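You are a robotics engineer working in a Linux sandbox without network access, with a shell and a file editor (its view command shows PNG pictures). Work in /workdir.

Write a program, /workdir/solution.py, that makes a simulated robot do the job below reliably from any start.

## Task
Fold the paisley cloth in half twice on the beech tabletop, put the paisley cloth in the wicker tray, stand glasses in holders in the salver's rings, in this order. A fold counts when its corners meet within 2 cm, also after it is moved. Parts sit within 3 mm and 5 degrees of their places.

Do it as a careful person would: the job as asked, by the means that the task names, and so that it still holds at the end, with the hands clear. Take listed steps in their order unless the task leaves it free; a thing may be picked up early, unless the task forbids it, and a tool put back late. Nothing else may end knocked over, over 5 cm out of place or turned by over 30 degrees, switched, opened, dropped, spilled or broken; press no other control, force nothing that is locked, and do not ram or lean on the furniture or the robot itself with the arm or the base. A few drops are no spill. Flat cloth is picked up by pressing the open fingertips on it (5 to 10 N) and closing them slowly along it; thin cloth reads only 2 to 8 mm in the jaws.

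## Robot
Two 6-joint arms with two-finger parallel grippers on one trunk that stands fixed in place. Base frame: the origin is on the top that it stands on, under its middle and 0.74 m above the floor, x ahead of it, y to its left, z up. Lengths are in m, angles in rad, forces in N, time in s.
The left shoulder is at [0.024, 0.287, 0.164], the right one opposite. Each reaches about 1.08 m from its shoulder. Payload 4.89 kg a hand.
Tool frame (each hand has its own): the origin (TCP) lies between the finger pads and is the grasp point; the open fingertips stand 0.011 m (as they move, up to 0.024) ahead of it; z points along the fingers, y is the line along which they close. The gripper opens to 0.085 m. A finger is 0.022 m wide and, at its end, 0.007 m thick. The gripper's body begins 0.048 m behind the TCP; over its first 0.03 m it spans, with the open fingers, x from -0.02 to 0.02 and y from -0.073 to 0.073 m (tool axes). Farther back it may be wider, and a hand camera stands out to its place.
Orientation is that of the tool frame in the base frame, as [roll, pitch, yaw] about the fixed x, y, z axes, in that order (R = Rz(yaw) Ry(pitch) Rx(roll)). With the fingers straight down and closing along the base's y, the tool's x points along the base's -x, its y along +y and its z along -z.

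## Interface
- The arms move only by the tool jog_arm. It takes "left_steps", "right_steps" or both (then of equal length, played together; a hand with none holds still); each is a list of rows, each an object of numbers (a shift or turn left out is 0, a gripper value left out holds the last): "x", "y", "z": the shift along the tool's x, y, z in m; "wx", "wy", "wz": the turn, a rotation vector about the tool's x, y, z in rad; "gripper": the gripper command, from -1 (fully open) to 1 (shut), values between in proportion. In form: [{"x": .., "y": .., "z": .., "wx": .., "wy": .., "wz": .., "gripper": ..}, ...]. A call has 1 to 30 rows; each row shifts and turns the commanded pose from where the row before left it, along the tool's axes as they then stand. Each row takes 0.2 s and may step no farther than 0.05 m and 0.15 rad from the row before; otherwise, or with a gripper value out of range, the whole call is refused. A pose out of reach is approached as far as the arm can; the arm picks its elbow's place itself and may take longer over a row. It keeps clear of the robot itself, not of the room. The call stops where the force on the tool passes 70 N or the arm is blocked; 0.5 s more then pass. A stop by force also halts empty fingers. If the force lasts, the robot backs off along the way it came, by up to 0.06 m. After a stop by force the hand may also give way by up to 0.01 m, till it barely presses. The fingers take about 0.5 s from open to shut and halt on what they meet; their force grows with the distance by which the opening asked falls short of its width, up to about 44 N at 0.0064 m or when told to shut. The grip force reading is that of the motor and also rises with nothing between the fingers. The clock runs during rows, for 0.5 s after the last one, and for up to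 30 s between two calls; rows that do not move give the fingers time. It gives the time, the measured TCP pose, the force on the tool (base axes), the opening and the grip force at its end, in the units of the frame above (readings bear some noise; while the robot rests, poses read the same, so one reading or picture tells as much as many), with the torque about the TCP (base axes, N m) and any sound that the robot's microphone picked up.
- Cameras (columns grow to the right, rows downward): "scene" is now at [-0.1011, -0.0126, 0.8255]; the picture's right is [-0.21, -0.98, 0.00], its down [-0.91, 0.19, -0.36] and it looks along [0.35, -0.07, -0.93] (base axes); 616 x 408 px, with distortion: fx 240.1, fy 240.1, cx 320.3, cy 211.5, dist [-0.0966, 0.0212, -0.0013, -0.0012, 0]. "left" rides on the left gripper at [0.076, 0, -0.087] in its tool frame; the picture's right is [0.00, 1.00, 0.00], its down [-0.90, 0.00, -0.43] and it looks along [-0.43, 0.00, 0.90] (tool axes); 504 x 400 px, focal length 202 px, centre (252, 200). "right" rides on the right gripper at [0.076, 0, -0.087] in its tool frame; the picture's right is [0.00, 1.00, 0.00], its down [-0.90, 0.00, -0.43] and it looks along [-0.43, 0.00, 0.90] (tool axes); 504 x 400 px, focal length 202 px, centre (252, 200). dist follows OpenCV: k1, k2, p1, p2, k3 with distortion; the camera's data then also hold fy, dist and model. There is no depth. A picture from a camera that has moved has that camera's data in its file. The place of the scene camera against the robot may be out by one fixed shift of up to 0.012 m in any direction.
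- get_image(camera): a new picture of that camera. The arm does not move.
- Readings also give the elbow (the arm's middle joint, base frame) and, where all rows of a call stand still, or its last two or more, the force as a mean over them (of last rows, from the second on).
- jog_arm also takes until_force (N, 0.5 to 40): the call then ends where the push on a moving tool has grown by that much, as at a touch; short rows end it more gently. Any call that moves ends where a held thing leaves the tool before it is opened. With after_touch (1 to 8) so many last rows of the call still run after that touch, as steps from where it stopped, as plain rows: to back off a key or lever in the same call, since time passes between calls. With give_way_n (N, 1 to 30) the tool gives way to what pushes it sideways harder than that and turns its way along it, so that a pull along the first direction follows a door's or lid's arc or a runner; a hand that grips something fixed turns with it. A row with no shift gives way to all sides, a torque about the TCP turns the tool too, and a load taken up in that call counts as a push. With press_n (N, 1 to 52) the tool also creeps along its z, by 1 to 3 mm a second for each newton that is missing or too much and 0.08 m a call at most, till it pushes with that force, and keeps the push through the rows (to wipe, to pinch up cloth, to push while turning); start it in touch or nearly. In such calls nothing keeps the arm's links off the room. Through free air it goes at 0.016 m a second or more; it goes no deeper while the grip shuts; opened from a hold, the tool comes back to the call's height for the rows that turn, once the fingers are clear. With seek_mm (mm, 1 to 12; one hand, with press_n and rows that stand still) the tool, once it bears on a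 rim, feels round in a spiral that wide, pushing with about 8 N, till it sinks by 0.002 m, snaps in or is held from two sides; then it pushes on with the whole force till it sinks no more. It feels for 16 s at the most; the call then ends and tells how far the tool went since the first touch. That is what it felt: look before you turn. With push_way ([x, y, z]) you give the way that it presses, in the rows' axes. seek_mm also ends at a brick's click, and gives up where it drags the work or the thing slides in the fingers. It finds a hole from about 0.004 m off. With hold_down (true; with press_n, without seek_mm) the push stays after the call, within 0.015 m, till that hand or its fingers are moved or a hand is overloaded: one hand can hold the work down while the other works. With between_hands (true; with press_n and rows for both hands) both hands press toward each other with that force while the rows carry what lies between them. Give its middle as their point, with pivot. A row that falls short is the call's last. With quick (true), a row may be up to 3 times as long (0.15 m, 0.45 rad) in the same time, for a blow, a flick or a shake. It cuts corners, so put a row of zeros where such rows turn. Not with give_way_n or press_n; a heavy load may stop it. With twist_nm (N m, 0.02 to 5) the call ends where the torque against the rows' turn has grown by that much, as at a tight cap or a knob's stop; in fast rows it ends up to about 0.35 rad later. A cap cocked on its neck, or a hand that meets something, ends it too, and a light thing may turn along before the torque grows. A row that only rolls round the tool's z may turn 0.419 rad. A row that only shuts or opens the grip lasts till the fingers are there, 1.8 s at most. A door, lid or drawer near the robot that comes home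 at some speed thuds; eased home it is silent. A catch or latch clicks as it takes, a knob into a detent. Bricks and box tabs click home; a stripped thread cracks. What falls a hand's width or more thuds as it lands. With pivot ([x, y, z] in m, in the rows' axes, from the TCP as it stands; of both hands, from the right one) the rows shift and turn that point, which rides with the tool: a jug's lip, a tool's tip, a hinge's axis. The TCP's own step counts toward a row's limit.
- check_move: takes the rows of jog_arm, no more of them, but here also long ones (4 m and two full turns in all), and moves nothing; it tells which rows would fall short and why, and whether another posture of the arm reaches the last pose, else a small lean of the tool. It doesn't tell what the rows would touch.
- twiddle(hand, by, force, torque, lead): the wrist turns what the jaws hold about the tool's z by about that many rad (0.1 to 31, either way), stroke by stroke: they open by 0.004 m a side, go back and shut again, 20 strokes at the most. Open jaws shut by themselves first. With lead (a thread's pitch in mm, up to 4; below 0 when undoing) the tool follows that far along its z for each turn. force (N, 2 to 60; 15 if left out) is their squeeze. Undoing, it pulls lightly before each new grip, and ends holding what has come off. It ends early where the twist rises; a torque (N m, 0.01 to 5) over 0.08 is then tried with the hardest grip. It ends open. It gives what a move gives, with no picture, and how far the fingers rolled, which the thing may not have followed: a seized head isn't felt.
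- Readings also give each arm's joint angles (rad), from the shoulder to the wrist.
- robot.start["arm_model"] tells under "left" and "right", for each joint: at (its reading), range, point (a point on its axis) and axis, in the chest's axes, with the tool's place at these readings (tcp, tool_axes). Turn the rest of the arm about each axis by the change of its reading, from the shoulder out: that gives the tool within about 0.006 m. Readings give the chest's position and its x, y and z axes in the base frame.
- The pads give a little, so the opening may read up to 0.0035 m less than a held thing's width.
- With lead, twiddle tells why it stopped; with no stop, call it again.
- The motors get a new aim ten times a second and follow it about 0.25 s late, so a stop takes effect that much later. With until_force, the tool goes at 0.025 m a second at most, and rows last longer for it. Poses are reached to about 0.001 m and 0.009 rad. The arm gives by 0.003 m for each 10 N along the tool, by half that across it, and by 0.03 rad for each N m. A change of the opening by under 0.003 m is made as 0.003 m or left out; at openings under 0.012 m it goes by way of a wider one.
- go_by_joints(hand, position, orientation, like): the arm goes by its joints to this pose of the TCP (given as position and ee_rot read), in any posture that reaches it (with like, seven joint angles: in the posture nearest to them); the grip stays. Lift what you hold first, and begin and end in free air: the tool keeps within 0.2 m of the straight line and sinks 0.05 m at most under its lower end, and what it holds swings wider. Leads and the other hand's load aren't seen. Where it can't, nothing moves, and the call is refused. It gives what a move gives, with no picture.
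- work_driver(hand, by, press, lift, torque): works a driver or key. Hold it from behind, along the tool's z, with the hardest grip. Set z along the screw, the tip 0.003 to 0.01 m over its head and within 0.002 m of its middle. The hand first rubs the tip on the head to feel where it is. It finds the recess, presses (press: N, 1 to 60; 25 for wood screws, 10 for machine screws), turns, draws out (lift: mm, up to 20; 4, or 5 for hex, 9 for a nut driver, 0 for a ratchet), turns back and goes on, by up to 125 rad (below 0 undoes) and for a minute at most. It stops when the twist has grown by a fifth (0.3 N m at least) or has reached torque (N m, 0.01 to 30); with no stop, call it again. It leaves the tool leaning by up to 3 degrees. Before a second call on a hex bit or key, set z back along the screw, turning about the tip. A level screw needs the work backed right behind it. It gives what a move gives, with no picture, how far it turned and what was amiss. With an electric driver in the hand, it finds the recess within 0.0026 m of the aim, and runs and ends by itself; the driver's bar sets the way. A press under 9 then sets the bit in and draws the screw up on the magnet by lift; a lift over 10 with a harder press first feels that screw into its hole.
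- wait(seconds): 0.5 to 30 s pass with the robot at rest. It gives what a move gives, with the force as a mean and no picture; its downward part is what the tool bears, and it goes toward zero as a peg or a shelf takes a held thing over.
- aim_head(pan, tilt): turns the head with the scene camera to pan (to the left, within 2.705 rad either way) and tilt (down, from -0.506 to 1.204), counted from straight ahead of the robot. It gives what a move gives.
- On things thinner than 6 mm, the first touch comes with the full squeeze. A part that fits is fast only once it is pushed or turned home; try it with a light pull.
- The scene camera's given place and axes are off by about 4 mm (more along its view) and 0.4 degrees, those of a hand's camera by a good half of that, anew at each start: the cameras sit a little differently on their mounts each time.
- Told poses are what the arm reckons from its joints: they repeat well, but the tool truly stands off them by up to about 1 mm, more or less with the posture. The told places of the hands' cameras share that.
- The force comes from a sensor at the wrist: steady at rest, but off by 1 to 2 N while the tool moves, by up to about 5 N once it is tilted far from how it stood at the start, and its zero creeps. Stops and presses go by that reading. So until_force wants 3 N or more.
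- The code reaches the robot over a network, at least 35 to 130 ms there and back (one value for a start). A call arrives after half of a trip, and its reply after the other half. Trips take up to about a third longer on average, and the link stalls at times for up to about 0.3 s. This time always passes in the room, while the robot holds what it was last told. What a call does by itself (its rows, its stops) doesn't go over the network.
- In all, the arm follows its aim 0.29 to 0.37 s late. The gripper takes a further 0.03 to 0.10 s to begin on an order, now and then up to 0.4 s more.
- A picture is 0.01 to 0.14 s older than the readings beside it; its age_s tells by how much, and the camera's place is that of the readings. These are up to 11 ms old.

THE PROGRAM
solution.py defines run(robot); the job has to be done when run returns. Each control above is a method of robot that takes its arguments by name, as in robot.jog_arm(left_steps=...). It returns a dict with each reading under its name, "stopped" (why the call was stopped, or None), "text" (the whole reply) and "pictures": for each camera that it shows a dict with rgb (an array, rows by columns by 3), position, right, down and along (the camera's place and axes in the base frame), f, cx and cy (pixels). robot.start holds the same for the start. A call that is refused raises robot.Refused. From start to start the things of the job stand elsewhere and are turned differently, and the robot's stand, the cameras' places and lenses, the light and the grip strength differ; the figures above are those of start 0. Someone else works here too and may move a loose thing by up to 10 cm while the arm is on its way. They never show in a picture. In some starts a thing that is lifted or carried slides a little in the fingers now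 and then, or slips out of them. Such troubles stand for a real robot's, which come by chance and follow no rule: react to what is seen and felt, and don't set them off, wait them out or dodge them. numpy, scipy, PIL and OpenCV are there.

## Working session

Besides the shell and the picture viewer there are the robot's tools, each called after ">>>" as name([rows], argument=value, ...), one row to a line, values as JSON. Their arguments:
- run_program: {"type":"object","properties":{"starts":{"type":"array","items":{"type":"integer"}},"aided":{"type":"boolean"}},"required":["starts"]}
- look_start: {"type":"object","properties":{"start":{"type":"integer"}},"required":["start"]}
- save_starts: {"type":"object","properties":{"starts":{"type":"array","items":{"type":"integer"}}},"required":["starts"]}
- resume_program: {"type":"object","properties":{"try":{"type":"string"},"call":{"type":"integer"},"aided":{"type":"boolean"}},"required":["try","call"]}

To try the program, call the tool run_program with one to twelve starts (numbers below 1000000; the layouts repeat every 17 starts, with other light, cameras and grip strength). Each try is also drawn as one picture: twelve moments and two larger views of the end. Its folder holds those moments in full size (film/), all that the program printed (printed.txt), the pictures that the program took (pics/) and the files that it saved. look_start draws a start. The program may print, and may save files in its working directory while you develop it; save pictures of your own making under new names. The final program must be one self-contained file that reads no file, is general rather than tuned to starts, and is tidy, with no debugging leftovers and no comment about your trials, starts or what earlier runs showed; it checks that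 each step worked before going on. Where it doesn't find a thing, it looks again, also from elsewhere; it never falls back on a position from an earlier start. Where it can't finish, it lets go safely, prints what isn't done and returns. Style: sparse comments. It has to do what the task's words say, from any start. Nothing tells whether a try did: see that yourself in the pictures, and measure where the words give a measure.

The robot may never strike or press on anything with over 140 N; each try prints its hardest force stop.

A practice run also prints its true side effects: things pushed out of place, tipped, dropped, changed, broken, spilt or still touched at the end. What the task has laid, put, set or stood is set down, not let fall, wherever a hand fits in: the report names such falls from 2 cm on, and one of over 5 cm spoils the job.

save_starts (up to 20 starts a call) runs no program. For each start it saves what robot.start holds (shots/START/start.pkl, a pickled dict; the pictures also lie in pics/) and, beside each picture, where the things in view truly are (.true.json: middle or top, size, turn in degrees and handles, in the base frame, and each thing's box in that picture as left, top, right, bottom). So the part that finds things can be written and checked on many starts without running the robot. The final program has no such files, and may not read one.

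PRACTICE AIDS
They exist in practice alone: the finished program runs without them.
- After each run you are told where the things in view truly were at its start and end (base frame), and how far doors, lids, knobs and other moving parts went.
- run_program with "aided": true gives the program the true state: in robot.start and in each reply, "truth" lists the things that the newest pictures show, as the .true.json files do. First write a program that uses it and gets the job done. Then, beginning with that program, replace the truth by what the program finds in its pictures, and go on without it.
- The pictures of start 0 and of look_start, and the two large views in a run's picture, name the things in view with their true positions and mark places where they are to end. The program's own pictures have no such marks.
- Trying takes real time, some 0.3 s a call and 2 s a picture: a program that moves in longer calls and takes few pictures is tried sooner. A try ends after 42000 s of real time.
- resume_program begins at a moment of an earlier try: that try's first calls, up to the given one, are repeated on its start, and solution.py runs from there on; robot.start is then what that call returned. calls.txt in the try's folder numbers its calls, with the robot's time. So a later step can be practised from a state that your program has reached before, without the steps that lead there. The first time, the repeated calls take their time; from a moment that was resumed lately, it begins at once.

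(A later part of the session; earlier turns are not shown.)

View /tmp/m.png

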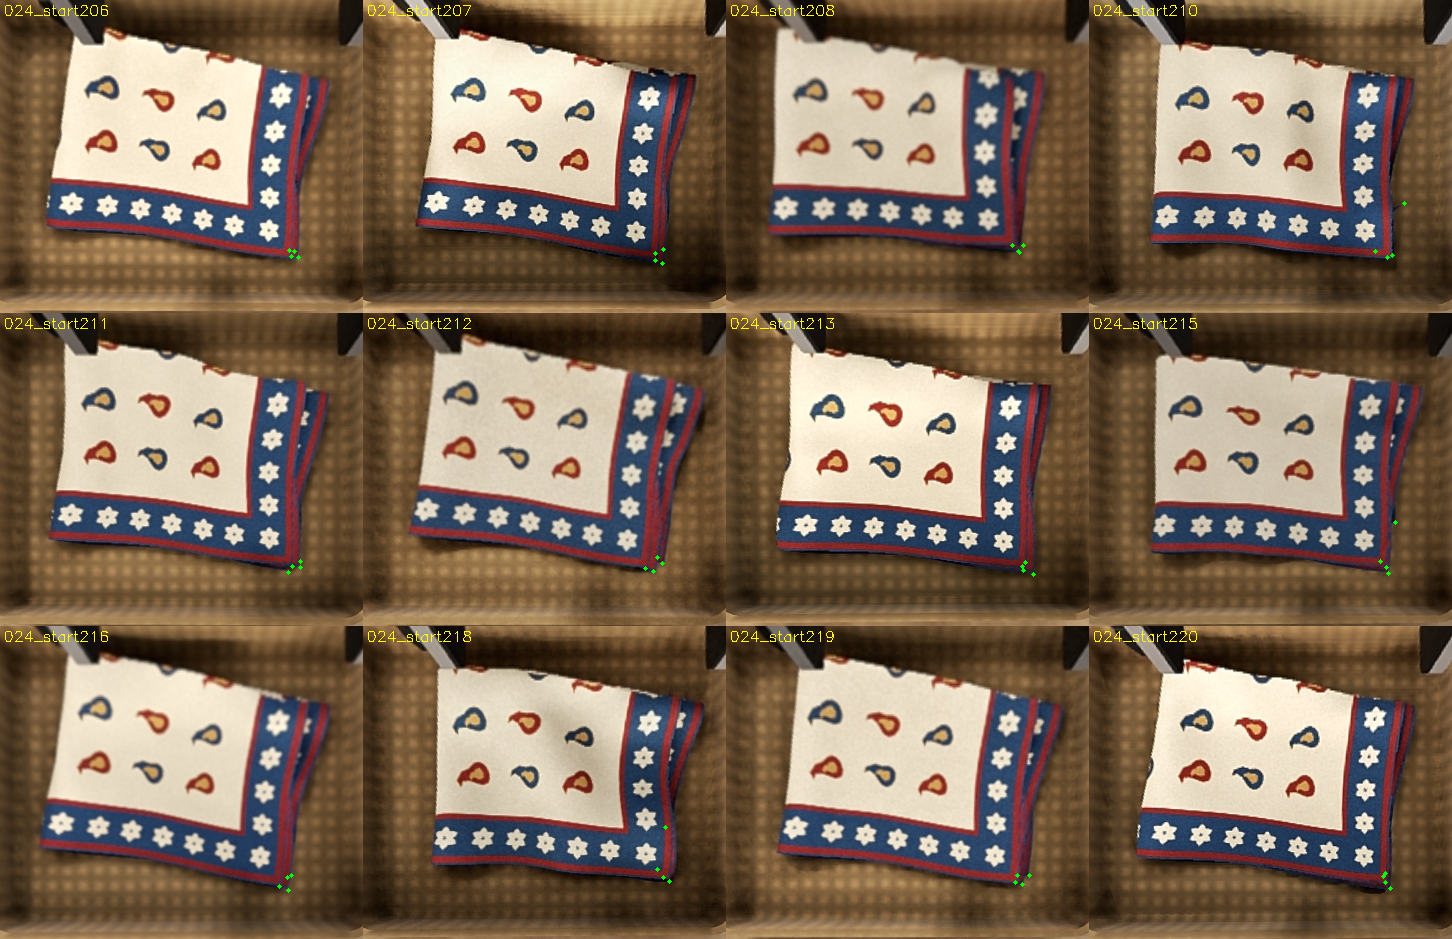

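```bash
cd /workdir; cat dev/p0_head.py; cat dev/p3_cloth.py
```

```text
"""Fold the cloth twice, lay it in the tray, then stand the glasses in holders in the salver's rings."""
import re
from contextlib import suppress
from dataclasses import dataclass, replace
from functools import cached_property

import cv2
import numpy as np
from scipy.spatial.transform import Rotation

X, Y, Z = np.eye(3)
SIDE = {'left': 1, 'right': -1}

CLOTH = (0.30, 0.40)
BORDER = 0.038
CREAM = np.array([1.06, 1, 0.89])
TRAY = (0.222, 0.272, 0.035)
RINGS, RING_PITCH = 3, 0.075
RING_FLOOR, RING_WALL = 0.004, 0.007
HOLDER_FLOOR = 0.008
RIM = 0.0226
HEIGHT = {'holder': 0.042, 'glass': 0.078}
PROFILE = {'holder': [0.0222] * 6, 'glass': [0.0227, 0.0211, 0.0197, 0.0189, 0.0188, 0.0188]}
HANDLE = np.array([(26, -3), (30, -2), (34, -1), (38, -2), (42, -3), (45, -7), (46, -12), (45, -17), (42, -22),
                   (38, -26), (33, -28)]) / 1000

MOST_ROWS = 30
WIDE_OPEN = 0.085
CAMERA = np.array([0.076, 0, -0.087])
WRIST_OFFSET, WRIST_LENGTH, LEAST_RADIUS = 0.134, 0.266, 0.275
BASE_RADIUS, POST_RADIUS = 0.076, 0.05
TRAVEL_HEIGHT = 0.15
WORK_MIDDLE = np.array([0.4, 0, 0])
PARK_BEARING = {'left': np.radians(130), 'right': np.radians(-143)}

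CLOTH_HELD = 0.0013
PRESS, DRAG_PRESS, PIN_PRESS = 7, 5, 4
PINCH_OPEN, PINCH_DEPTH, PINCH_SIDE = 0.046, 0.015, 0.02
PLEAT = 0.037
FOLD_SHIFT, FOLD_LEAD = 0.006, np.array([0.002, 0.005])
PINCH_TILT, CLAMP_TILT = np.radians([-5, 70])
LAY_DOWN = [(0.019, 0.085, 0.245, 50), (0.019, 0.085, 0.19, 50), (0.019, 0.04, 0.14, 45), (0.014, -0.02, 0.085, 38),
            (-0.006, -0.055, 0.048, 32), (-0.021, -0.07, 0.02, 28)]
WITHDRAW = [(-0.021, -0.09, 0.026, 28), (-0.03, -0.105, 0.07, 28), (-0.09, -0.105, 0.16, 28)]
FOLD_GOOD, FOLD_BAD = 0.011, 0.028
GRASP_OPEN = 0.064
CUP_SEEN, CUP_SURE = 0.5, 0.72
LEAN_GAIN = {'holder': 1.19, 'glass': 1.3}
ASKEW = {'holder': 0.0045, 'glass': 0.008}


class Trouble(Exception):
    """A step did not work."""


# ---------------------------------------------------------------- geometry

def unit(v):
    v = np.asarray(v, float)
    return v / np.maximum(np.linalg.norm(v, axis=-1, keepdims=True), 1e-12)


def flat(p):
    return np.asarray(p, float) * [1, 1, 0]


def apart(p, q):
    return np.linalg.norm(flat(np.subtract(p, q)), axis=-1)


def heading(v):
    return np.arctan2(v[1], v[0])


def wrap(angle):
    return (angle + np.pi) % (2 * np.pi) - np.pi


def toward(angle):
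    return np.stack([np.cos(angle), np.sin(angle), np.zeros_like(angle)], -1)


def turn(axis, angle):
    return Rotation.from_rotvec(unit(axis) * angle).as_matrix()


def swing(a, b):
    """The shortest rotation that takes direction a to direction b."""
    return Rotation.align_vectors([b], [a])[0].as_matrix()


def down(yaw, lean=0.0):
    """Fingers down with the camera toward yaw; the wrist leans that way by lean."""
    x = toward(yaw)
    return np.column_stack([x, np.cross(x, Z), -Z]) @ turn(Y, -lean)


def grid(*ranges):
    return np.stack(np.meshgrid(*ranges, indexing='ij'), -1).reshape(-1, len(ranges))


def span(middle, reach, step):
    return middle + np.arange(-reach, reach + step / 2, step)


def ground(middle, reach, step, z=0.0):
    """A square of points at one height, laid out as a plan with x along its rows."""
    x, y = np.meshgrid(span(middle[0], reach, step), span(middle[1], reach, step))
    return np.dstack([x, y, np.full_like(x, z)])


def extreme(points, direction):
    along = points @ unit(direction)
    return points[along > along.max() - 0.0015].mean(0)


def chain(points):
    return np.stack([points[..., :-1, :], points[..., 1:, :]], -2)


def circle(radius, count):
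    return radius * toward(np.linspace(0, 2 * np.pi, count + 1))



# ---------------------------------------------------------------- the cloth

@dataclass
class Table:
    """The table's edge on the right hand's side: u runs along it away from the robot, v into the table."""
    u: np.ndarray
    v: np.ndarray
    edge: float

    def point(self, along, overhang):
        return along * self.u + (self.edge - overhang) * self.v


@dataclass
class Strip:
    """The cloth after one fold, by hand: its top corners, those below them and the border's widths."""
    tops: dict
    bottoms: dict
    rims: dict


@dataclass
class Bite:
    """How an end is clamped: its overhang, and the jaws' distance from its far corner and their slant."""
    overhang: float
    inset: float
    slant: float


STRIP_END, PACKET_END = Bite(0.022, 0.047, 0), Bite(0.026, 0.091, np.radians(15))


def level_axes(pose, ahead, turns=4):
    """Of the axes of a level thing, the one nearest to ahead, and the one to its left."""
    u = extreme(toward(pose[3] + np.arange(turns) * 2 * np.pi / turns), ahead)
    return u, np.cross(Z, u)


def find_table(rig, cloth):
    u, v = level_axes(cloth, cloth[:3], 2)
    for reach in (0.0, 0.06, -0.06):
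        start = cloth[:3] - CLOTH[1] / 2 * v + reach * u
        views = [rig.look_down('right', start + inside * v, 0.24, heading(v)) for inside in (0.04, -0.03)]
        point, outward, contrast = table_edge(views, start, -v)
        if contrast > 0.2:
            return Table(np.cross(Z, outward), -outward, -point @ outward)
    raise Trouble("the table's edge was not found")


def top_corner(field, u, outward, rim):
    """The corner of the top layer."""
    return extreme(field, u + outward) + rim @ [u, outward]


def outer_corner(border, u, outward):
    """The corner of the smallest box round all layers."""
    near = border[apart(border, extreme(border, u + outward)) < 0.075]
    return (near @ u).max() * u + (near @ outward).max() * outward


def skew(border, u, outward):
    """How much the outward side of the cloth gains along u."""
    stations = (border @ u).max() - np.arange(0.02, 0.14, 0.01)
    slices = [border[abs(border @ u - station) < 0.006] for station in stations]
    side = np.array([extreme(points, outward) for points in slices if len(points)])
    return np.arctan(np.polyfit(side @ u, side @ outward, 1)[0]) if len(side) > 5 else 0.0


def see_cloth(rig, hand, spot, yaw):
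    """The cloth's border and top field round a spot, from another side if the first view does not show them."""
    for swerve, height in ((0, 0.23), (0.6, 0.27), (-0.6, 0.19)):
        with suppress(Trouble):
            return cloth_print(rig.look_down(hand, spot, height, yaw + swerve, 0.03), spot, 0.17)
    raise Trouble('the cloth is not where it was')


def bear(rig, hands, force, rows):
    """Creeps down until every hand is felt to press."""
    for _ in range(5):
        rig.follow({hand: [rig.pose(hand)] * rows for hand in hands}, press_n=force)
        if min(rig.state[f'{hand}_force'][2] for hand in hands) > 0.65 * force:
            return


def press(rig, grips):
    """Sets open fingertips on the cloth; gives the height at which each hand's came to rest."""
    poses = {hand: Pose(spot + 0.014 * Z - fingertip(opening) * axes[:, 2], axes, opening)
             for hand, (spot, axes, opening) in grips.items()}
    rig.travel({hand: pose.moved(0.05 * Z, pose.opening) for hand, pose in poses.items()})
    rig.follow({hand: [pose] for hand, pose in poses.items()})
    bear(rig, poses, PRESS, 8)
    return {hand: rig.pose(hand).tcp[2] - fingertip(pose.opening) for hand, pose in poses.items()}


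def lift(rig, hands, by=0.07):
    rig.follow({hand: [rig.pose(hand).moved(by * Z)] for hand in hands})


def holds_cloth(rig, hand):
    return rig.shut[hand] and CLOTH_HELD < rig.opening(hand) < 0.014


def pinch(rig, hands):
    """Closes pressed fingers slowly; those that catch nothing open and rise."""
    rig.grip(hands, [*np.linspace(PINCH_OPEN - 0.005, 0, 9), 0], press_n=PRESS)
    missed = [hand for hand in hands if not holds_cloth(rig, hand)]
    if missed:
        rig.follow({hand: [rig.pose(hand).moved(0.005 * Z, 0.02), rig.pose(hand).moved(0.05 * Z)] for hand in missed})
    return missed


def drag(rig, grips, pivot, goal, angle):
    """Slides and turns the cloth under pressed fingertips, so that pivot comes to goal."""
    press(rig, grips)
    ways = {}
    for hand, (spot, axes, _) in grips.items():
        start = rig.pose(hand).tcp + pivot - spot
        ways[hand] = [Pose(start + slid * (goal - pivot) + spin @ (spot - pivot), spin @ axes)
                      for slid, spin in ((0.3, turn(Z, angle / 2)), (0.7, turn(Z, angle)), (1, turn(Z, angle)))]
    rig.follow(ways, step=0.015, press_n=DRAG_PRESS)
    lift(rig, grips)


def arc(start, end, axes, spin, parts):
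    """Poses that carry a gripped edge over a fold while the hand turns by a rotation vector."""
    crown = 0.41 * apart(start, end) * Z
    return [by_tip(start + (end - start) * s + crown * np.sin(np.pi * s), Rotation.from_rotvec(spin * s).as_matrix() @ axes)
            for s in parts]


def elbow_room(rig, hand, spot):
    """The lean, as a rotation vector, that keeps the wrist from coming too near the arm's base."""
    out = flat(spot) - rig.base[hand]
    return np.cross(Z, unit(out)) * max(LEAST_RADIUS - np.linalg.norm(out), 0) / WRIST_LENGTH


def near_corners(cloth):
    u, v = level_axes(cloth, cloth[:3], 2)
    return {hand: cloth[:3] - CLOTH[0] / 2 * u + side * CLOTH[1] / 2 * v for hand, side in SIDE.items()}


def pinch_near_corners(rig, cloth):
    """Pinches up both near corners; gives the cloth's axes and the widths of its border at each."""
    u, v = level_axes(cloth, cloth[:3], 2)
    corners, free, rims = near_corners(cloth), list(SIDE), {}
    for _ in range(8):
        axes = {hand: turn(v, -0.04) @ down(heading(SIDE[hand] * v)) for hand in free}
        rig.travel({hand: Pose(corners[hand] - SIDE[hand] * 0.04 * v + 0.15 * Z, axes[hand], PINCH_OPEN) for hand in free})
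        grips, strayed = {}, 0
        for hand in free:
            outward = SIDE[hand] * v
            try:
                border, field = cloth_print(rig.look(hand), corners[hand], 0.16)
            except Trouble:
                border, field = see_cloth(rig, hand, corners[hand] + 0.03 * u, heading(outward))
            corner = extreme(border, outward - u)
            strayed, corners[hand] = max(strayed, apart(corner, corners[hand])), corner
            edge = extreme(border[abs((corner - border) @ outward - PINCH_SIDE) < 0.011], -u)
            grips[hand] = (corner + ((edge - corner) @ u + PINCH_DEPTH) * u - PINCH_SIDE * outward, axes[hand], PINCH_OPEN)
            rims[hand] = np.clip((corner - extreme(field, outward - u)) @ np.c_[-u, outward], BORDER - 0.01, BORDER + 0.01)
        if strayed > 0.025:
            v = unit(corners['left'] - corners['right'])
            u = np.cross(v, Z)
        elif max(press(rig, grips).values()) > 0.004 and len(free) == 2:
            lift(rig, free)
            drag(rig, {hand: (spot + 0.2 * u - SIDE[hand] * 0.03 * v, down(heading(SIDE[hand] * v)), 0.07)
                       for hand, (spot, _, _) in grips.items()}, cloth[:3], cloth[:3] + 0.028 * u, 0)
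            corners = {hand: corner + 0.028 * u for hand, corner in corners.items()}
        else:
            free = pinch(rig, free)
        if not free:
            return u, v, rims
    raise Trouble('the corners of the cloth could not be pinched up')


def mirrored(points, near, far):
    """Where points come to lie in the fold that best takes the near corners to the far ones."""
    sweep = far['left'] + far['right'] - near['left'] - near['right']
    line = far['left'] + near['left'] - far['right'] - near['right']
    ahead = unit(CLOTH[0] * sweep + CLOTH[1] * np.cross(line, Z))
    crease = np.mean([*near.values(), *far.values()], 0)
    return {hand: point + 2 * (crease - point) @ ahead * ahead for hand, point in points.items()}


def unroll(rig, ahead):
    """The rear finger pins the cloth while the other opens, so that the pinched pleat falls flat."""
    poses = {hand: rig.pose(hand) for hand in SIDE}
    rig.follow({hand: [by_finger(pose.tip, pose.axes, opening, ahead) for opening in np.linspace(0.006, 0.048, 8)]
                for hand, pose in poses.items()}, press_n=PIN_PRESS)
    lift(rig, SIDE)


def shifted(points, before, after):
    """Points that have gone along with a pair of corners."""
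    spin = turn(Z, heading(after['left'] - after['right']) - heading(before['left'] - before['right']))
    return {hand: sum(after.values()) / 2 + spin @ (point - sum(before.values()) / 2) for hand, point in points.items()}


def first_fold(rig, cloth):
    """Lays the near edge on the far edge, and lifts it again if the lower layer has shifted in the landing."""
    u, v, rims = pinch_near_corners(rig, cloth)
    held = {hand: rig.pose(hand) for hand in SIDE}
    tips = {hand: flat(pose.tip) for hand, pose in held.items()}
    near = {hand: tips[hand] - PLEAT * u + side * PINCH_SIDE * v for hand, side in SIDE.items()}
    far = {hand: corner + CLOTH[0] * u for hand, corner in near.items()}

    def carry(parts):
        ends = {hand: end + FOLD_SHIFT * v + 0.012 * Z for hand, end in mirrored(tips, near, far).items()}
        rig.follow({hand: arc(tips[hand] + 0.002 * Z, end, held[hand].axes, PINCH_TILT * v + elbow_room(rig, hand, end), parts / 16)
                    for hand, end in ends.items()})

    def far_corners():
        return {hand: border_corner(rig.look(hand), far[hand], u + side * v) for hand, side in SIDE.items()}
    carry(np.r_[1:11, 10])
    far = far_corners()
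    for landings_left in (2, 1, 0):
        carry(np.r_[11:17, 16])
        lift(rig, SIDE, -0.005)
        bear(rig, SIDE, PIN_PRESS, 4)
        aimed, far = far, far_corners()
        if not landings_left or max(apart(aimed[hand], far[hand]) for hand in SIDE) < FOLD_GOOD:
            break
        lift(rig, SIDE, 0.025)
        carry(np.r_[13, 12, 11, 10, 10])
        far = far_corners()
        tips, near = shifted(tips, aimed, far), shifted(near, aimed, far)
    unroll(rig, u)
    fields = {hand: see_cloth(rig, hand, far[hand] - 0.03 * (u + side * v), heading(side * v))[1] for hand, side in SIDE.items()}
    tops = {hand: top_corner(fields[hand], u, side * v, rims[hand]) for hand, side in SIDE.items()}
    if max(apart(tops[hand], far[hand]) for hand in SIDE) > FOLD_BAD:
        raise Trouble('the corners of the first fold do not meet')
    return Strip(tops, far, rims)


def clamp_axes(along, tilt, slant=0.0):
    """Jaws astride an edge that runs along; a slant swings the wrist toward the robot without twisting the cloth."""
    return turn(along, tilt) @ down(heading(-along), slant)


def under_edge(table, along, bite, opening):
    """The hand from beyond the table, its jaws astride the top and the lower fingertip near the table's side."""
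    tip = table.point(along, 0.005 + 0.012 * bite.slant) + (0.002 - 0.48 * opening) * Z
    return by_finger(tip, clamp_axes(table.u, CLAMP_TILT, bite.slant), opening, Z)


def clamp_way(rig, table, along, bite):
    pose = under_edge(table, along, bite, 0.07)
    return rig.route('right', pose.moved(0.08 * Z - 0.1 * table.v, 0.07)) + [pose.moved(-0.08 * table.v), pose]


def clamp_place(rig, table, farthest, bite):
    """Where the cloth's far corner should overhang for the right hand to get at it."""
    for along in farthest - np.arange(0, 0.2, 0.015):
        if rig.reaches({'right': clamp_way(rig, table, along - bite.inset + 0.02, bite)}):
            return table.point(along, bite.overhang)
    raise Trouble("the right hand cannot work at the table's edge")


def clamp(rig, table, along, bite):
    """Takes all layers by their faces where they stand over the table's edge; the arm leads the faster fingers."""
    rig.move('right', *clamp_way(rig, table, along, bite))
    stages = [under_edge(table, along, bite, opening) for opening in (0.052, 0.035, 0.018)]
    shut = by_tip(table.point(along, 0.012 * bite.slant) + 0.003 * Z, stages[0].axes, 0)
    rig.move('right', *(pose for stage in (*stages, shut) for pose in (stage.moved(0), stage.moved(0), stage)), shut, shut)
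    if holds_cloth(rig, 'right'):
        return shut.moved(0)
    rig.move('right', shut.moved(0, 0.05), shut.moved(0), shut.moved(-0.08 * table.v))
    return None


def clamp_overhang(rig, table, corner, bite):
    """Sees that the right far corner overhangs as it should and clamps near it; gives the hand's pose and the top field."""
    u, v = table.u, table.v
    for slack in (0.004, 0.005, 0.007, 0.007, 0.01, 0.01):
        border, field = see_cloth(rig, 'right', corner - 0.04 * u, heading(-u))
        corner, askew = outer_corner(border, u, -v), skew(border, u, -v)
        goal = clamp_place(rig, table, corner @ u, bite)
        if apart(corner, goal) > slack or abs(askew) > 0.16:
            grip = (corner - 0.075 * u + 0.08 * v, down(heading(-v)), 0.06)
            drag(rig, {'right': grip}, corner, goal, askew - np.clip(askew, -0.06, 0.06))
            corner = goal
        elif pose := clamp(rig, table, corner @ u - bite.inset, bite):
            return pose, field
    raise Trouble("the cloth could not be clamped at the table's edge")


def second_fold(rig, table, strip):
    """Slides the strip's right end over the edge, clamps it and lays it on the left end; gives the packet's open corner."""
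    u, v = table.u, table.v
    length = unit(strip.tops['left'] - strip.tops['right'])
    across, angle = np.cross(length, Z), wrap(heading(v) - heading(length))
    gaps = {hand: turn(Z, angle) @ (strip.tops[hand] - strip.bottoms[hand]) for hand in SIDE}
    corner = outer_corner(np.array([strip.tops['right'], strip.bottoms['right']]), across, -length)
    goal = clamp_place(rig, table, corner @ u - 0.05, STRIP_END)
    drag(rig, {hand: (strip.tops[hand] - 0.075 * across - side * 0.085 * length, down(heading(side * length)), 0.07)
               for hand, side in SIDE.items()}, corner, goal, angle)
    rig.park('left')
    pose, field = clamp_overhang(rig, table, goal, STRIP_END)
    corner = top_corner(field, u, -v, strip.rims['right']) - gaps['right'] / 2
    reach, target = flat(pose.tip) - corner, corner + CLOTH[1] * v

    def carry(parts):
        end = target + reach @ u * u - reach @ v * v + FOLD_LEAD @ [u, v] + 0.017 * Z
        rig.move('right', *arc(pose.tip, end, pose.axes, -(CLAMP_TILT + np.radians(28)) * u, parts / 18))
    carry(np.r_[1:13, 12])
    with suppress(Trouble):
        field = cloth_print(rig.look('right'), target - 0.025 * (u + v), 0.07)[1]
        seen = top_corner(field, u, v, strip.rims['left']) - gaps['left'] / 2
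        if apart(seen, target) < 0.035:
            target = seen
    carry(np.r_[13:19])
    pose = rig.pose('right')
    rig.move('right', pose.moved(0, 0.016), pose.moved(0.035 * v + 0.005 * Z), pose.moved(0.05 * v + 0.05 * Z),
             by_tip(pose.tip + 0.02 * v + 0.1 * Z, clamp_axes(u, 0)), step=0.02)
    border, field = see_cloth(rig, 'right', target - 0.04 * u, heading(-u))
    corner = outer_corner(border, u, v)
    if apart(top_corner(field, u, v, strip.rims['right']), corner) > FOLD_BAD:
        raise Trouble('the corners of the second fold do not meet')
    return corner


def tray_way(rig, tray, along, points):
    """Poses for fingertip places (aside, ahead, height, tilt) over the tray, leaning toward the arm's base where they must."""
    a, b = level_axes(tray, along)
    way = []
    for aside, ahead, height, tilt in points:
        tip = tray[:3] + aside * a + ahead * b + height * Z
        out = unit(flat(tip) - rig.base['right'])
        for lean in np.arange(0, 0.6, 0.08):
            pose = by_tip(tip, turn(np.cross(out, Z), lean) @ clamp_axes(a, np.radians(tilt), PACKET_END.slant))
            if rig.reaches({'right': way + [pose.moved(0.012 * out)]}):
                break
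        way.append(pose)
    return way


def clamp_packet(rig, table, corner):
    """Turns the packet's open end over the edge and clamps it there."""
    u, v = table.u, table.v
    half = np.array(CLOTH) / 4
    middle = corner - half @ [u, v]
    goal = table.point(middle @ u - 0.02, PACKET_END.overhang - 0.012 - half[1])
    drag(rig, {'right': (middle, down(heading(-v)), 0.05)}, middle, goal, -np.pi)
    clamp_overhang(rig, table, goal + half @ [u, -v], PACKET_END)


def watch_tray(rig, table, tray):
    """Sets the left hand to look at the tray from the side; gives that view and the tray's pose."""
    for _ in range(3):
        view = rig.look_down('left', tray[:3] + 0.24 * table.v - 0.05 * table.u, 0.38, heading(-table.u), 0.06)
        seen = THE_TRAY.near([view], tray)
        if seen is not None:
            return view, seen
        tray = locate(rig, 'left', THE_TRAY, tray)
    return rig.look_down('left', tray[:3] + 0.3 * table.v, 0.38, heading(-table.u)), tray


def lay_in_tray(rig, table, tray):
    """Trails the hanging packet into the tray, anew if the tray is moved while it comes; gives the tray's pose."""
    u, v, tip = table.u, table.v, rig.pose('right').tip
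    view, tray = watch_tray(rig, table, tray)
    raised, hanging = (by_tip(tip + rise * Z + inward * v, clamp_axes(u, np.radians(tilt), PACKET_END.slant))
                       for rise, inward, tilt in ((0.06, 0, 58), (0.24, 0.08, 50)))
    rig.move('right', raised, hanging, step=0.03)
    for tries_left in (2, 1, 0):
        way = tray_way(rig, tray, u, LAY_DOWN + WITHDRAW)
        rig.move('right', way[0], way[0], step=0.03)
        if not tries_left or tray_stayed(view, rig.look('left'), tray):
            break
        rig.move('right', hanging, step=0.03)
        view, tray = watch_tray(rig, table, tray)
    if not holds_cloth(rig, 'right'):
        raise Trouble('the cloth slipped from the fingers')
    rig.move('right', *way[1:len(LAY_DOWN)], step=0.02)
    rig.move('right', rig.pose('right').moved(0, 0.022), *way[len(LAY_DOWN):], step=0.02)
    rig.park('right')
    return tray


def check_tray(rig, table, tray):
    """The packet lies inside the tray and its corners are still together."""
    a, b = level_axes(tray, table.u)
    border, field = see_cloth(rig, 'left', tray[:3] - 0.03 * (a + b), heading(-a))
    if (abs((border - tray[:3]) @ np.c_[a, b]) > np.array(TRAY[:2]) / 2 + 0.015).any():
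        raise Trouble('the cloth does not lie inside the tray')
    if apart(top_corner(field, -a, -b, np.full(2, BORDER)), extreme(border, -a - b)) > FOLD_BAD:
        raise Trouble("the cloth's corners have come apart in the tray")


def fold_and_stow(rig, cloth, tray):
    rig.calibrate('right', cloth[:3])
    table = find_table(rig, cloth)
    clamp_packet(rig, table, second_fold(rig, table, first_fold(rig, cloth)))
    check_tray(rig, table, lay_in_tray(rig, table, tray))
```

```bash
cd /workdir; cat dev/p2_rig.py; cat dev/p5_run.py; cat dev/build.sh; cat dev/wrap.py; cat dev/x6.py
```

```text
# ---------------------------------------------------------------- motion

@dataclass
class Pose:
    tcp: np.ndarray
    axes: np.ndarray
    opening: float = None

    @property
    def tip(self):
        return self.tcp + fingertip(0) * self.axes[:, 2]

    def moved(self, by, opening=None):
        return Pose(self.tcp + by, self.axes, opening)


def by_tip(tip, axes, opening=None):
    return Pose(tip - fingertip(0) * axes[:, 2], axes, opening)


def by_finger(tip, axes, opening, other):
    """The pose that has one fingertip at tip and the second finger toward other."""
    across = axes[:, 1] * np.sign(axes[:, 1] @ other)
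    return Pose(tip + opening / 2 * across - fingertip(opening) * axes[:, 2], axes, opening)


def jaws(opening):
    return {'gripper': float(np.clip(1 - 2 * opening / WIDE_OPEN, -1, 1))}


class Rig:
    """The robot, moved by poses in the base frame."""

    def __init__(self, robot):
        self.robot, self.state = robot, robot.start
        self.base = {hand: flat(robot.start['arm_model'][hand]['point'][0]) for hand in SIDE}
        self.shift = {hand: np.zeros(3) for hand in SIDE}
        self.balance = dict.fromkeys(SIDE, 1)
        self.shut = dict.fromkeys(SIDE, False)

    def pose(self, hand):
        axes = Rotation.from_euler('xyz', self.state[f'{hand}_ee_rot']).as_matrix()
        return Pose(np.array(self.state[f'{hand}_position']), axes)

    def opening(self, hand):
        return self.state[f'{hand}_grip_width']

    def look(self, camera, masked=True):
        picture = self.robot.get_image(camera=camera)['pictures'][camera]
        if camera not in SIDE:
            return View(picture)
        pose = self.pose(camera)
        fingers = (pose.tcp, pose.axes, self.opening(camera)) if masked else None
        return View(picture, self.shift[camera], fingers, self.balance[camera])

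    def rows(self, ways, step, angle):
        """Rows through the way points, and for each row the way point that it leads to."""
        here, rows, leads = [self.pose(hand) for hand in ways], {hand: [] for hand in ways}, []
        for index, goals in enumerate(zip(*ways.values())):
            legs = [(goal.tcp - pose.tcp, Rotation.from_matrix(pose.axes.T @ goal.axes).as_rotvec())
                    for pose, goal in zip(here, goals)]
            longest = max(max(np.linalg.norm(run) / step, np.linalg.norm(spin) / angle) for run, spin in legs)
            count = min(1 + int(longest), MOST_ROWS)
            for steps, pose, goal, (run, spin) in zip(rows.values(), here, goals, legs):
                for k in range(count):
                    row = np.r_[run @ pose.axes @ Rotation.from_rotvec(spin * k / count).as_matrix(), spin] / count
                    steps.append(dict(zip(('x', 'y', 'z', 'wx', 'wy', 'wz'), row.tolist())))
                    steps[-1].update({} if goal.opening is None else jaws(goal.opening))
            here, leads = goals, leads + [index] * count
        return rows, leads

    def play(self, rows, **options):
        """Runs rows; gives the reason of a stop and how many rows were begun."""
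        try:
            self.state = self.robot.jog_arm(**{f'{hand}_steps': steps for hand, steps in rows.items()}, **options)
        except self.robot.Refused as refusal:
            raise Trouble(f'a move was refused: {refusal}') from refusal
        stop = self.state['stopped']
        row = re.search(r'row (\d+)', stop or '')
        begun = int(row[1]) if row else MOST_ROWS
        for hand, steps in rows.items():
            self.shut[hand] = [self.shut[hand], *(step['gripper'] == 1 for step in steps[:begun] if 'gripper' in step)][-1]
        return stop, begun

    def follow(self, ways, step=0.045, **options):
        """Goes through way points; tells whether a touch that was asked for ended the move."""
        for _ in range(12):
            rows, leads = self.rows(ways, step, 0.14)
            count = leads.index(leads[MOST_ROWS]) if len(leads) > MOST_ROWS else len(leads)
            stop, begun = self.play({hand: steps[:count] for hand, steps in rows.items()}, **options)
            last = leads[min(begun, count) - 1]
            if not stop:
                short = max(np.linalg.norm(self.pose(hand).tcp - way[last].tcp) for hand, way in ways.items())
                if short > 0.008 and 'press_n' not in options:
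                    raise Trouble('an arm fell short of its goal')
                if last == leads[-1]:
                    return False
            elif 'until_force' in options and 'as much as was asked' in stop:
                return True
            elif 'left the tool' not in stop or any(self.shut[hand] for hand in ways):
                break
            ways = {hand: way[last + (not stop):] for hand, way in ways.items()}
        raise Trouble(f'a move was stopped: {stop}')

    def move(self, hand, *poses, **options):
        return self.follow({hand: poses}, **options)

    def grip(self, hands, openings, **options):
        stop, _ = self.play({hand: [jaws(opening) for opening in openings] for hand in hands}, **options)
        if stop and 'left the tool' not in stop:
            raise Trouble(f'the fingers were stopped: {stop}')

    def reaches(self, ways):
        rows = {f'{hand}_steps': steps for hand, steps in self.rows(ways, 0.3, 1.0)[0].items()}
        try:
            return 'every row is in reach' in self.robot.check_move(**rows)['text']
        except self.robot.Refused:
            return False

    def arm_heading(self, hand, bearing, radius):
        return bearing + SIDE[hand] * np.arcsin(min(WRIST_OFFSET / radius, 1))

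    def route(self, hand, goal, height=TRAVEL_HEIGHT, start=None, count=None):
        """Way points up, round the arm's base and down, with the wrist's roll kept inside its range."""
        def polar(pose):
            arm, tilt = flat(pose.tcp) - self.base[hand], Rotation.from_matrix(swing(-Z, pose.axes[:, 2]))
            bearing, radius = heading(arm), np.linalg.norm(arm)
            roll = heading(tilt.inv().apply(pose.axes[:, 0])) - self.arm_heading(hand, bearing, radius)
            return np.r_[bearing, radius, max(pose.tcp[2], height), roll % (2 * np.pi), tilt.as_rotvec()]

        def pose_at(bearing, radius, z, roll, *tilt):
            axes = Rotation.from_rotvec(tilt).as_matrix() @ down(roll + self.arm_heading(hand, bearing, radius))
            return Pose(self.base[hand] + radius * toward(bearing) + z * Z, axes)
        a, b = polar(start or self.pose(hand)), polar(goal)
        count = count or 1 + int(max(abs(b[0] - a[0]) / 0.4, abs(b[3] - a[3]) / 0.95))
        way = [pose_at(*point) for point in np.linspace(a, b, count + 1)]
        way[-1].opening = goal.opening
        return way + [goal]

    def travel(self, goals):
        self.follow({hand: self.route(hand, goal, count=6 if len(goals) > 1 else None) for hand, goal in goals.items()})

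    def park(self, *hands):
        places = {hand: self.base[hand] + 0.36 * toward(PARK_BEARING[hand]) + 0.3 * Z for hand in hands}
        if max(apart(self.pose(hand).tcp, places[hand]) for hand in hands) > 0.01:
            self.travel({hand: Pose(places[hand], down(PARK_BEARING[hand] + np.pi), WIDE_OPEN) for hand in hands})

    def look_down(self, hand, point, height, yaw, back=0.0):
        """A picture from above a point, with the camera toward yaw and set back that way, as nearly as the arm can."""
        point, choices = flat(point), grid([0, 0.4, -0.4, 0.9, -0.9, 1.6, -1.6, np.pi], [0, 0.06], [0, 0.22, 0.45])
        for swerve, rise, lean in sorted(choices, key=lambda choice: abs(choice) @ [1, 15, 3]):
            spin, axes = turn(np.cross(point - self.base[hand], Z), lean), down(yaw + swerve)
            goal = Pose(point + spin @ ((height + rise) * Z - axes @ (CAMERA - back * X)), spin @ axes, WIDE_OPEN)
            way = self.route(hand, goal)
            if goal.tcp[2] > 0.11 and self.reaches({hand: way}):
                self.move(hand, *way, goal)
                return self.look(hand)
        raise Trouble(f'the {hand} hand cannot get a view of the place')

    def calibrate(self, hand, middle):
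        """Learns how the hand's camera sits, and its colour cast, from three views of the flat cloth."""
        bearing = heading(middle - self.base[hand])
        for _ in range(3):
            self.shift[hand] = np.zeros(3)
            views = [self.look_down(hand, middle + aside * toward(bearing + roll + np.pi / 2), 0.26, bearing + roll)
                     for roll, aside in ((np.pi, 0.1), (np.pi / 2, 0), (-np.pi / 2, 0))]
            shift, agreement = camera_shift(views, middle)
            if agreement > 0.95:
                self.shift[hand] = shift
                break
        cream = np.median([view.at(view.rgb, ground(middle, 0.08, 0.004)) for view in views], (0, 1, 2))
        self.balance[hand] = CREAM * cream[1] / cream

    def let_go(self, hand):
        """Lowers what the hand holds until it rests, frees it and rises, as far as each of these goes."""
        width = self.opening(hand)
        with suppress(Trouble):
            if self.shut[hand] and width > CLOTH_HELD:
                pose = self.pose(hand)
                self.move(hand, pose.moved(min(0.016 - pose.tip[2], 0) * Z), until_force=4)
        with suppress(Trouble):
            self.grip([hand], [width + 0.016] * 3)
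            pose = self.pose(hand)
            self.move(hand, pose.moved(max(TRAVEL_HEIGHT - pose.tcp[2], 0) * Z), step=0.03)


def overviews(rig, hand):
    """Ever more laborious ways to see the table."""
    yield [rig.look('scene')]
    for spot in (WORK_MIDDLE + 0.2 * toward(angle) for angle in np.radians([0, -100, 100])):
        try:
            yield [rig.look_down(hand, spot, 0.5, yaw) for yaw in (np.pi, np.pi / 2)]
        except Trouble:
            continue


def locate(rig, hand, thing, guess=None, avoid=()):
    """The pose of the cloth, tray or salver, confirmed from near by."""
    def guesses():
        if guess is not None:
            yield guess
        for views in overviews(rig, hand):
            poses = search(views, thing.outline, WORK_MIDDLE, 0.55, 8)
            yield from [pose for pose in poses if all(apart(pose[:3], other[:3]) > 0.2 for other in avoid)][:2]
    for rough in guesses():
        yaws = heading(rough[:3] - rig.base[hand]) + np.radians([200, 130])
        try:
            views = [rig.look_down(hand, rough[:3], thing.height, yaw, 0.17 * thing.height) for yaw in yaws]
        except Trouble:
            continue
        pose = thing.near(views, rough)
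        if pose is not None:
            return pose
    raise Trouble(f'the {thing.name} was not found')


# ---------------------------------------------------------------- the job

def do_job(rig, steps):
    rig.park('left', 'right')
    cloth = locate(rig, 'left', THE_CLOTH)
    rig.calibrate('left', cloth[:3])
    tray = locate(rig, 'left', THE_TRAY, avoid=[cloth])
    salver = locate(rig, 'left', THE_SALVER, avoid=[cloth, tray])
    bench = survey(rig, salver, salver[:3] + 0.12 * unit(flat(-salver[:3])))
    bench = clear_cloth(rig, bench, cloth)
    rig.park('left')
    fold_and_stow(rig, cloth, tray)
    steps.pop(0)
    bench = survey(rig, bench.salver, work_middle(bench))
    persist(rig, bench, lambda bench, failures: next_move(rig, bench, failures))
    steps.pop(0)
    rig.park('left')


def run(robot):
    rig = Rig(robot)
    steps = ['folding the cloth and laying it in the tray', 'standing the glasses in the rings']
    try:
        do_job(rig, steps)
    except Exception as trouble:
        print(f'Stopped: {trouble}. Not done: {"; ".join(steps) or "nothing"}.')
        for hand in SIDE:
            rig.let_go(hand)
#!/bin/bash
# build.sh [final | extra files]
cd /workdir; cat dev/p0_head.py dev/p1_see.py dev/p2_rig.py dev/p3_cloth.py dev/p4_glass.py dev/p5_run.py > dev/full.py
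if [ "$1" = final ]; then cp dev/full.py solution.py; else cat dev/full.py "$@" dev/wrap.py > solution.py; fi
python3 -c "import solution" && python3 -m pyflakes dev/full.py 2>/dev/null; wc -l solution.py


# ================================================================ dev logging
import pickle, sys, time, traceback
np.set_printoptions(suppress=True, precision=4, linewidth=200)
LOG = []
def _stack():
    f, out = sys._getframe(2), []
    while f and f.f_code.co_name != 'run':
        out.append(f'{f.f_code.co_name}:{f.f_lineno}'); f = f.f_back
    return out
class Spy:
    def __init__(s, robot): s._r, s.n, s.checks = robot, 0, 0
    def __getattr__(s, k):
        a = getattr(s._r, k)
        if k in ('start', 'Refused'): return a
        def call(**kw):
            r = a(**kw); s.n += 1
            if k == 'check_move': s.checks += 1; LOG.append(dict(n=s.n, k=k, stack=_stack(), text=r['text'][:300])); return r
            LOG.append(dict(n=s.n, k=k, stack=_stack(), kw={a: b for a, b in kw.items() if 'steps' not in a}, shift=dict(RIG[0].shift), balance=dict(RIG[0].balance),
                            **{a: b for a, b in r.items() if a not in ('pictures', 'text')}, text=r['text'] if r.get('stopped') else ''))
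            return r
        return call
RIG = []
def _trace(name):
    f = globals()[name]
    def g(*a, **k):
        t = time.process_time()
        try: r = f(*a, **k)
        except Trouble as e: LOG.append(dict(k='trouble', name=name, text=str(e))); raise
        o = r
        if name == 'survey': o = (r.salver, [dict(vars(c), views=None) for c in r.cups])
        elif name == 'plan_grasp': o = r and [vars(p) for p in r]
        elif name == 'clamp_overhang': o = vars(r[0])
        elif name == "tray_way": o = [vars(p) for p in r]
        elif hasattr(r, '__dataclass_fields__'): o = dict(vars(r), views=None)
        LOG.append(dict(k='ret', name=name, out=o, cpu=time.process_time()-t, stack=_stack()))
        return r
    globals()[name] = g
for _n in ('locate camera_shift table_edge find_table top_corner outer_corner skew press pinch_near_corners first_fold clamp_overhang clamp_place second_fold clamp_packet lay_in_tray check_tray tray_way tray_stayed '
           'survey plan_grasp look_again check_seat fit_held lower_into transfer free_spots').split(): _trace(_n)
_near = Level.near
def _near2(s, views, rough):
    r = _near(s, views, rough)
    LOG.append(dict(k='ret', name='near', what=s.name, out=r, score=None if r is None else float(s.score(views, r[None])[0]), stack=_stack())); return r
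Level.near = _near2
_init = Rig.__init__
def _init2(s, robot): _init(s, robot); RIG.append(s)
Rig.__init__ = _init2
_do = do_job
def do_job(rig, steps):
    try: _do(rig, steps)
    except Trouble: raise
    except Exception: print(traceback.format_exc()[-900:]); raise
_run = run
def run(robot):
    spy = Spy(robot)
    try: _run(spy)
    except Exception: print(traceback.format_exc()[-900:])
    finally: pickle.dump(LOG, open('log.pkl', 'wb'))
    print('calls', spy.n, 'checks', spy.checks, 't', RIG[0].state['time'])

CENTRES = {102:(.388,.091),103:(.345,.059),104:(.317,.037),105:(.398,.133),106:(.328,.078),107:(.353,.098),108:(.325,.076),109:(.331,.088),
           115:(.398,.139),116:(.411,.138)}
def side0(path): return [(0, *p) for p in path]
W = [side0(p) for p in (
 [(.10,.24,30),(.10,.195,30),(.065,.17,30),(.02,.13,30),(-.03,.08,30),(-.08,.02,28)],
 [(.16,.24,30),(.16,.19,30),(.10,.185,30),(.06,.16,30),(.02,.125,30),(-.03,.078,30),(-.08,.02,28)],
 [(.115,.245,0),(.115,.2,0),(.075,.172,10),(.025,.13,20),(-.03,.08,28),(-.08,.02,28)],
 [(.09,.24,50),(.09,.185,50),(.045,.145,45),(-.02,.08,36),(-.08,.02,28)],
 [(.10,.24,30),(.10,.17,30),(.04,.10,30),(-.02,.05,30),(-.06,.02,28),(-.085,.02,28)])]
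A0 = [(p[0] - .016, *p[1:]) for p in LAY_DOWN]
A1 = [(p[0] - .016, *p[1:]) for p in [(.03,.085,.245,50),(.03,.085,.19,50),(.03,.04,.14,45),(.025,-.02,.085,38),(.01,-.055,.048,32),(0,-.07,.02,28)]]
_clamp_packet = clamp_packet
def clamp_packet(rig, table, corner):
    if not OPEN: return _clamp_packet(rig, table, corner)
    u, v = table.u, table.v
    half = np.array(CLOTH) / 4
    middle = corner - half @ [u, v]
    goal = table.point(middle @ u - 0.02, 0.012 - half[1])
    drag(rig, {'right': (middle, down(heading(-v)), 0.05)}, middle, goal, -np.pi)
    clamp_overhang(rig, table, goal + half @ [u, -v], Bite(.025, .15 - .059, .002, CREASE.slant))
def lay_in_tray(rig, table, tray):
    u, v, tip = table.u, table.v, rig.pose('right').tip
    view, tray = watch_tray(rig, table, tray)
    hanging = by_tip(tip + 0.24 * Z + 0.1 * v, clamp_axes(u, np.radians(50 if OPEN else 30), CREASE.slant))
    rig.move('right', by_tip(tip + 0.06 * Z, clamp_axes(u, np.radians(55), CREASE.slant)), hanging, step=0.03)
    a, b = level_axes(tray, u)
    VARS = [A0, A1] if OPEN else W; N = len(VARS)
    first = tray_way(rig, tray, u, VARS[IDX % N][:1])[0]
    rig.move('right', first, first, step=0.03)
    print('stayed', tray_stayed(view, rig.look('left'), tray), end=' ')
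    try: rig.look_down('left', tray[:3] + .25 * a + (-.04 if OPEN else .07) * b, .26, heading(a))
    except Trouble as t: print(t)
    for j in range(N):
        k = (IDX + j) % N; path = VARS[k]; end = path[-1]
        out = [(end[0] + p[0], p[1] - (0 if OPEN else .007), p[2], end[3]) for p in WITHDRAW]
        way = tray_way(rig, tray, u, path + (out if j == N - 1 else []))
        rig.move('right', way[0], way[0], step=0.03)
        rig.move('right', *way[1:len(path)], step=0.02)
        rig.look('left'); LOG.append(dict(k='trial', v=k, j=j, tray=tray, inset=OPEN or CREASE.inset))
        if j < N - 1: rig.move('right', *way[::-1][1:], step=0.03)
    rig.move('right', rig.pose('right').moved(0, 0.022), *way[len(path):], step=0.02)
    rig.park('right')
    rig.look('left'); LOG.append(dict(k='trial', v=k, j=6, tray=tray, inset=OPEN or CREASE.inset))
    see_cloth(rig, 'left', tray[:3], heading(-a))
def do_job(rig, steps):
    global IDX, OPEN, FOLD_LEAD
    rig.park('left', 'right')
    cloth = locate(rig, 'left', THE_CLOTH)
    T = rig.robot.get_image(camera='left')['truth']; T = T['things'] if isinstance(T, dict) else T
    c = [t for t in T if t['name'] == 'paisley cloth'][0]['centre']
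    d = [np.hypot(c[0] - x, c[1] - y) for x, y in CENTRES.values()]
    IDX = int(np.argmin(d)) if min(d) < .0015 else 10 + int(c[0] > .385)
    OPEN = IDX in (3, 6, 8, 9)
    if OPEN: FOLD_LEAD = np.array([.002, .005])
    if IDX in (2, 5, 10): CREASE.inset = .065
    print(IDX, end=' ')
    rig.calibrate('left', cloth[:3])
    tray = locate(rig, 'left', THE_TRAY, avoid=[cloth])
    rig.park('left')
    fold_and_stow(rig, cloth, tray)
```

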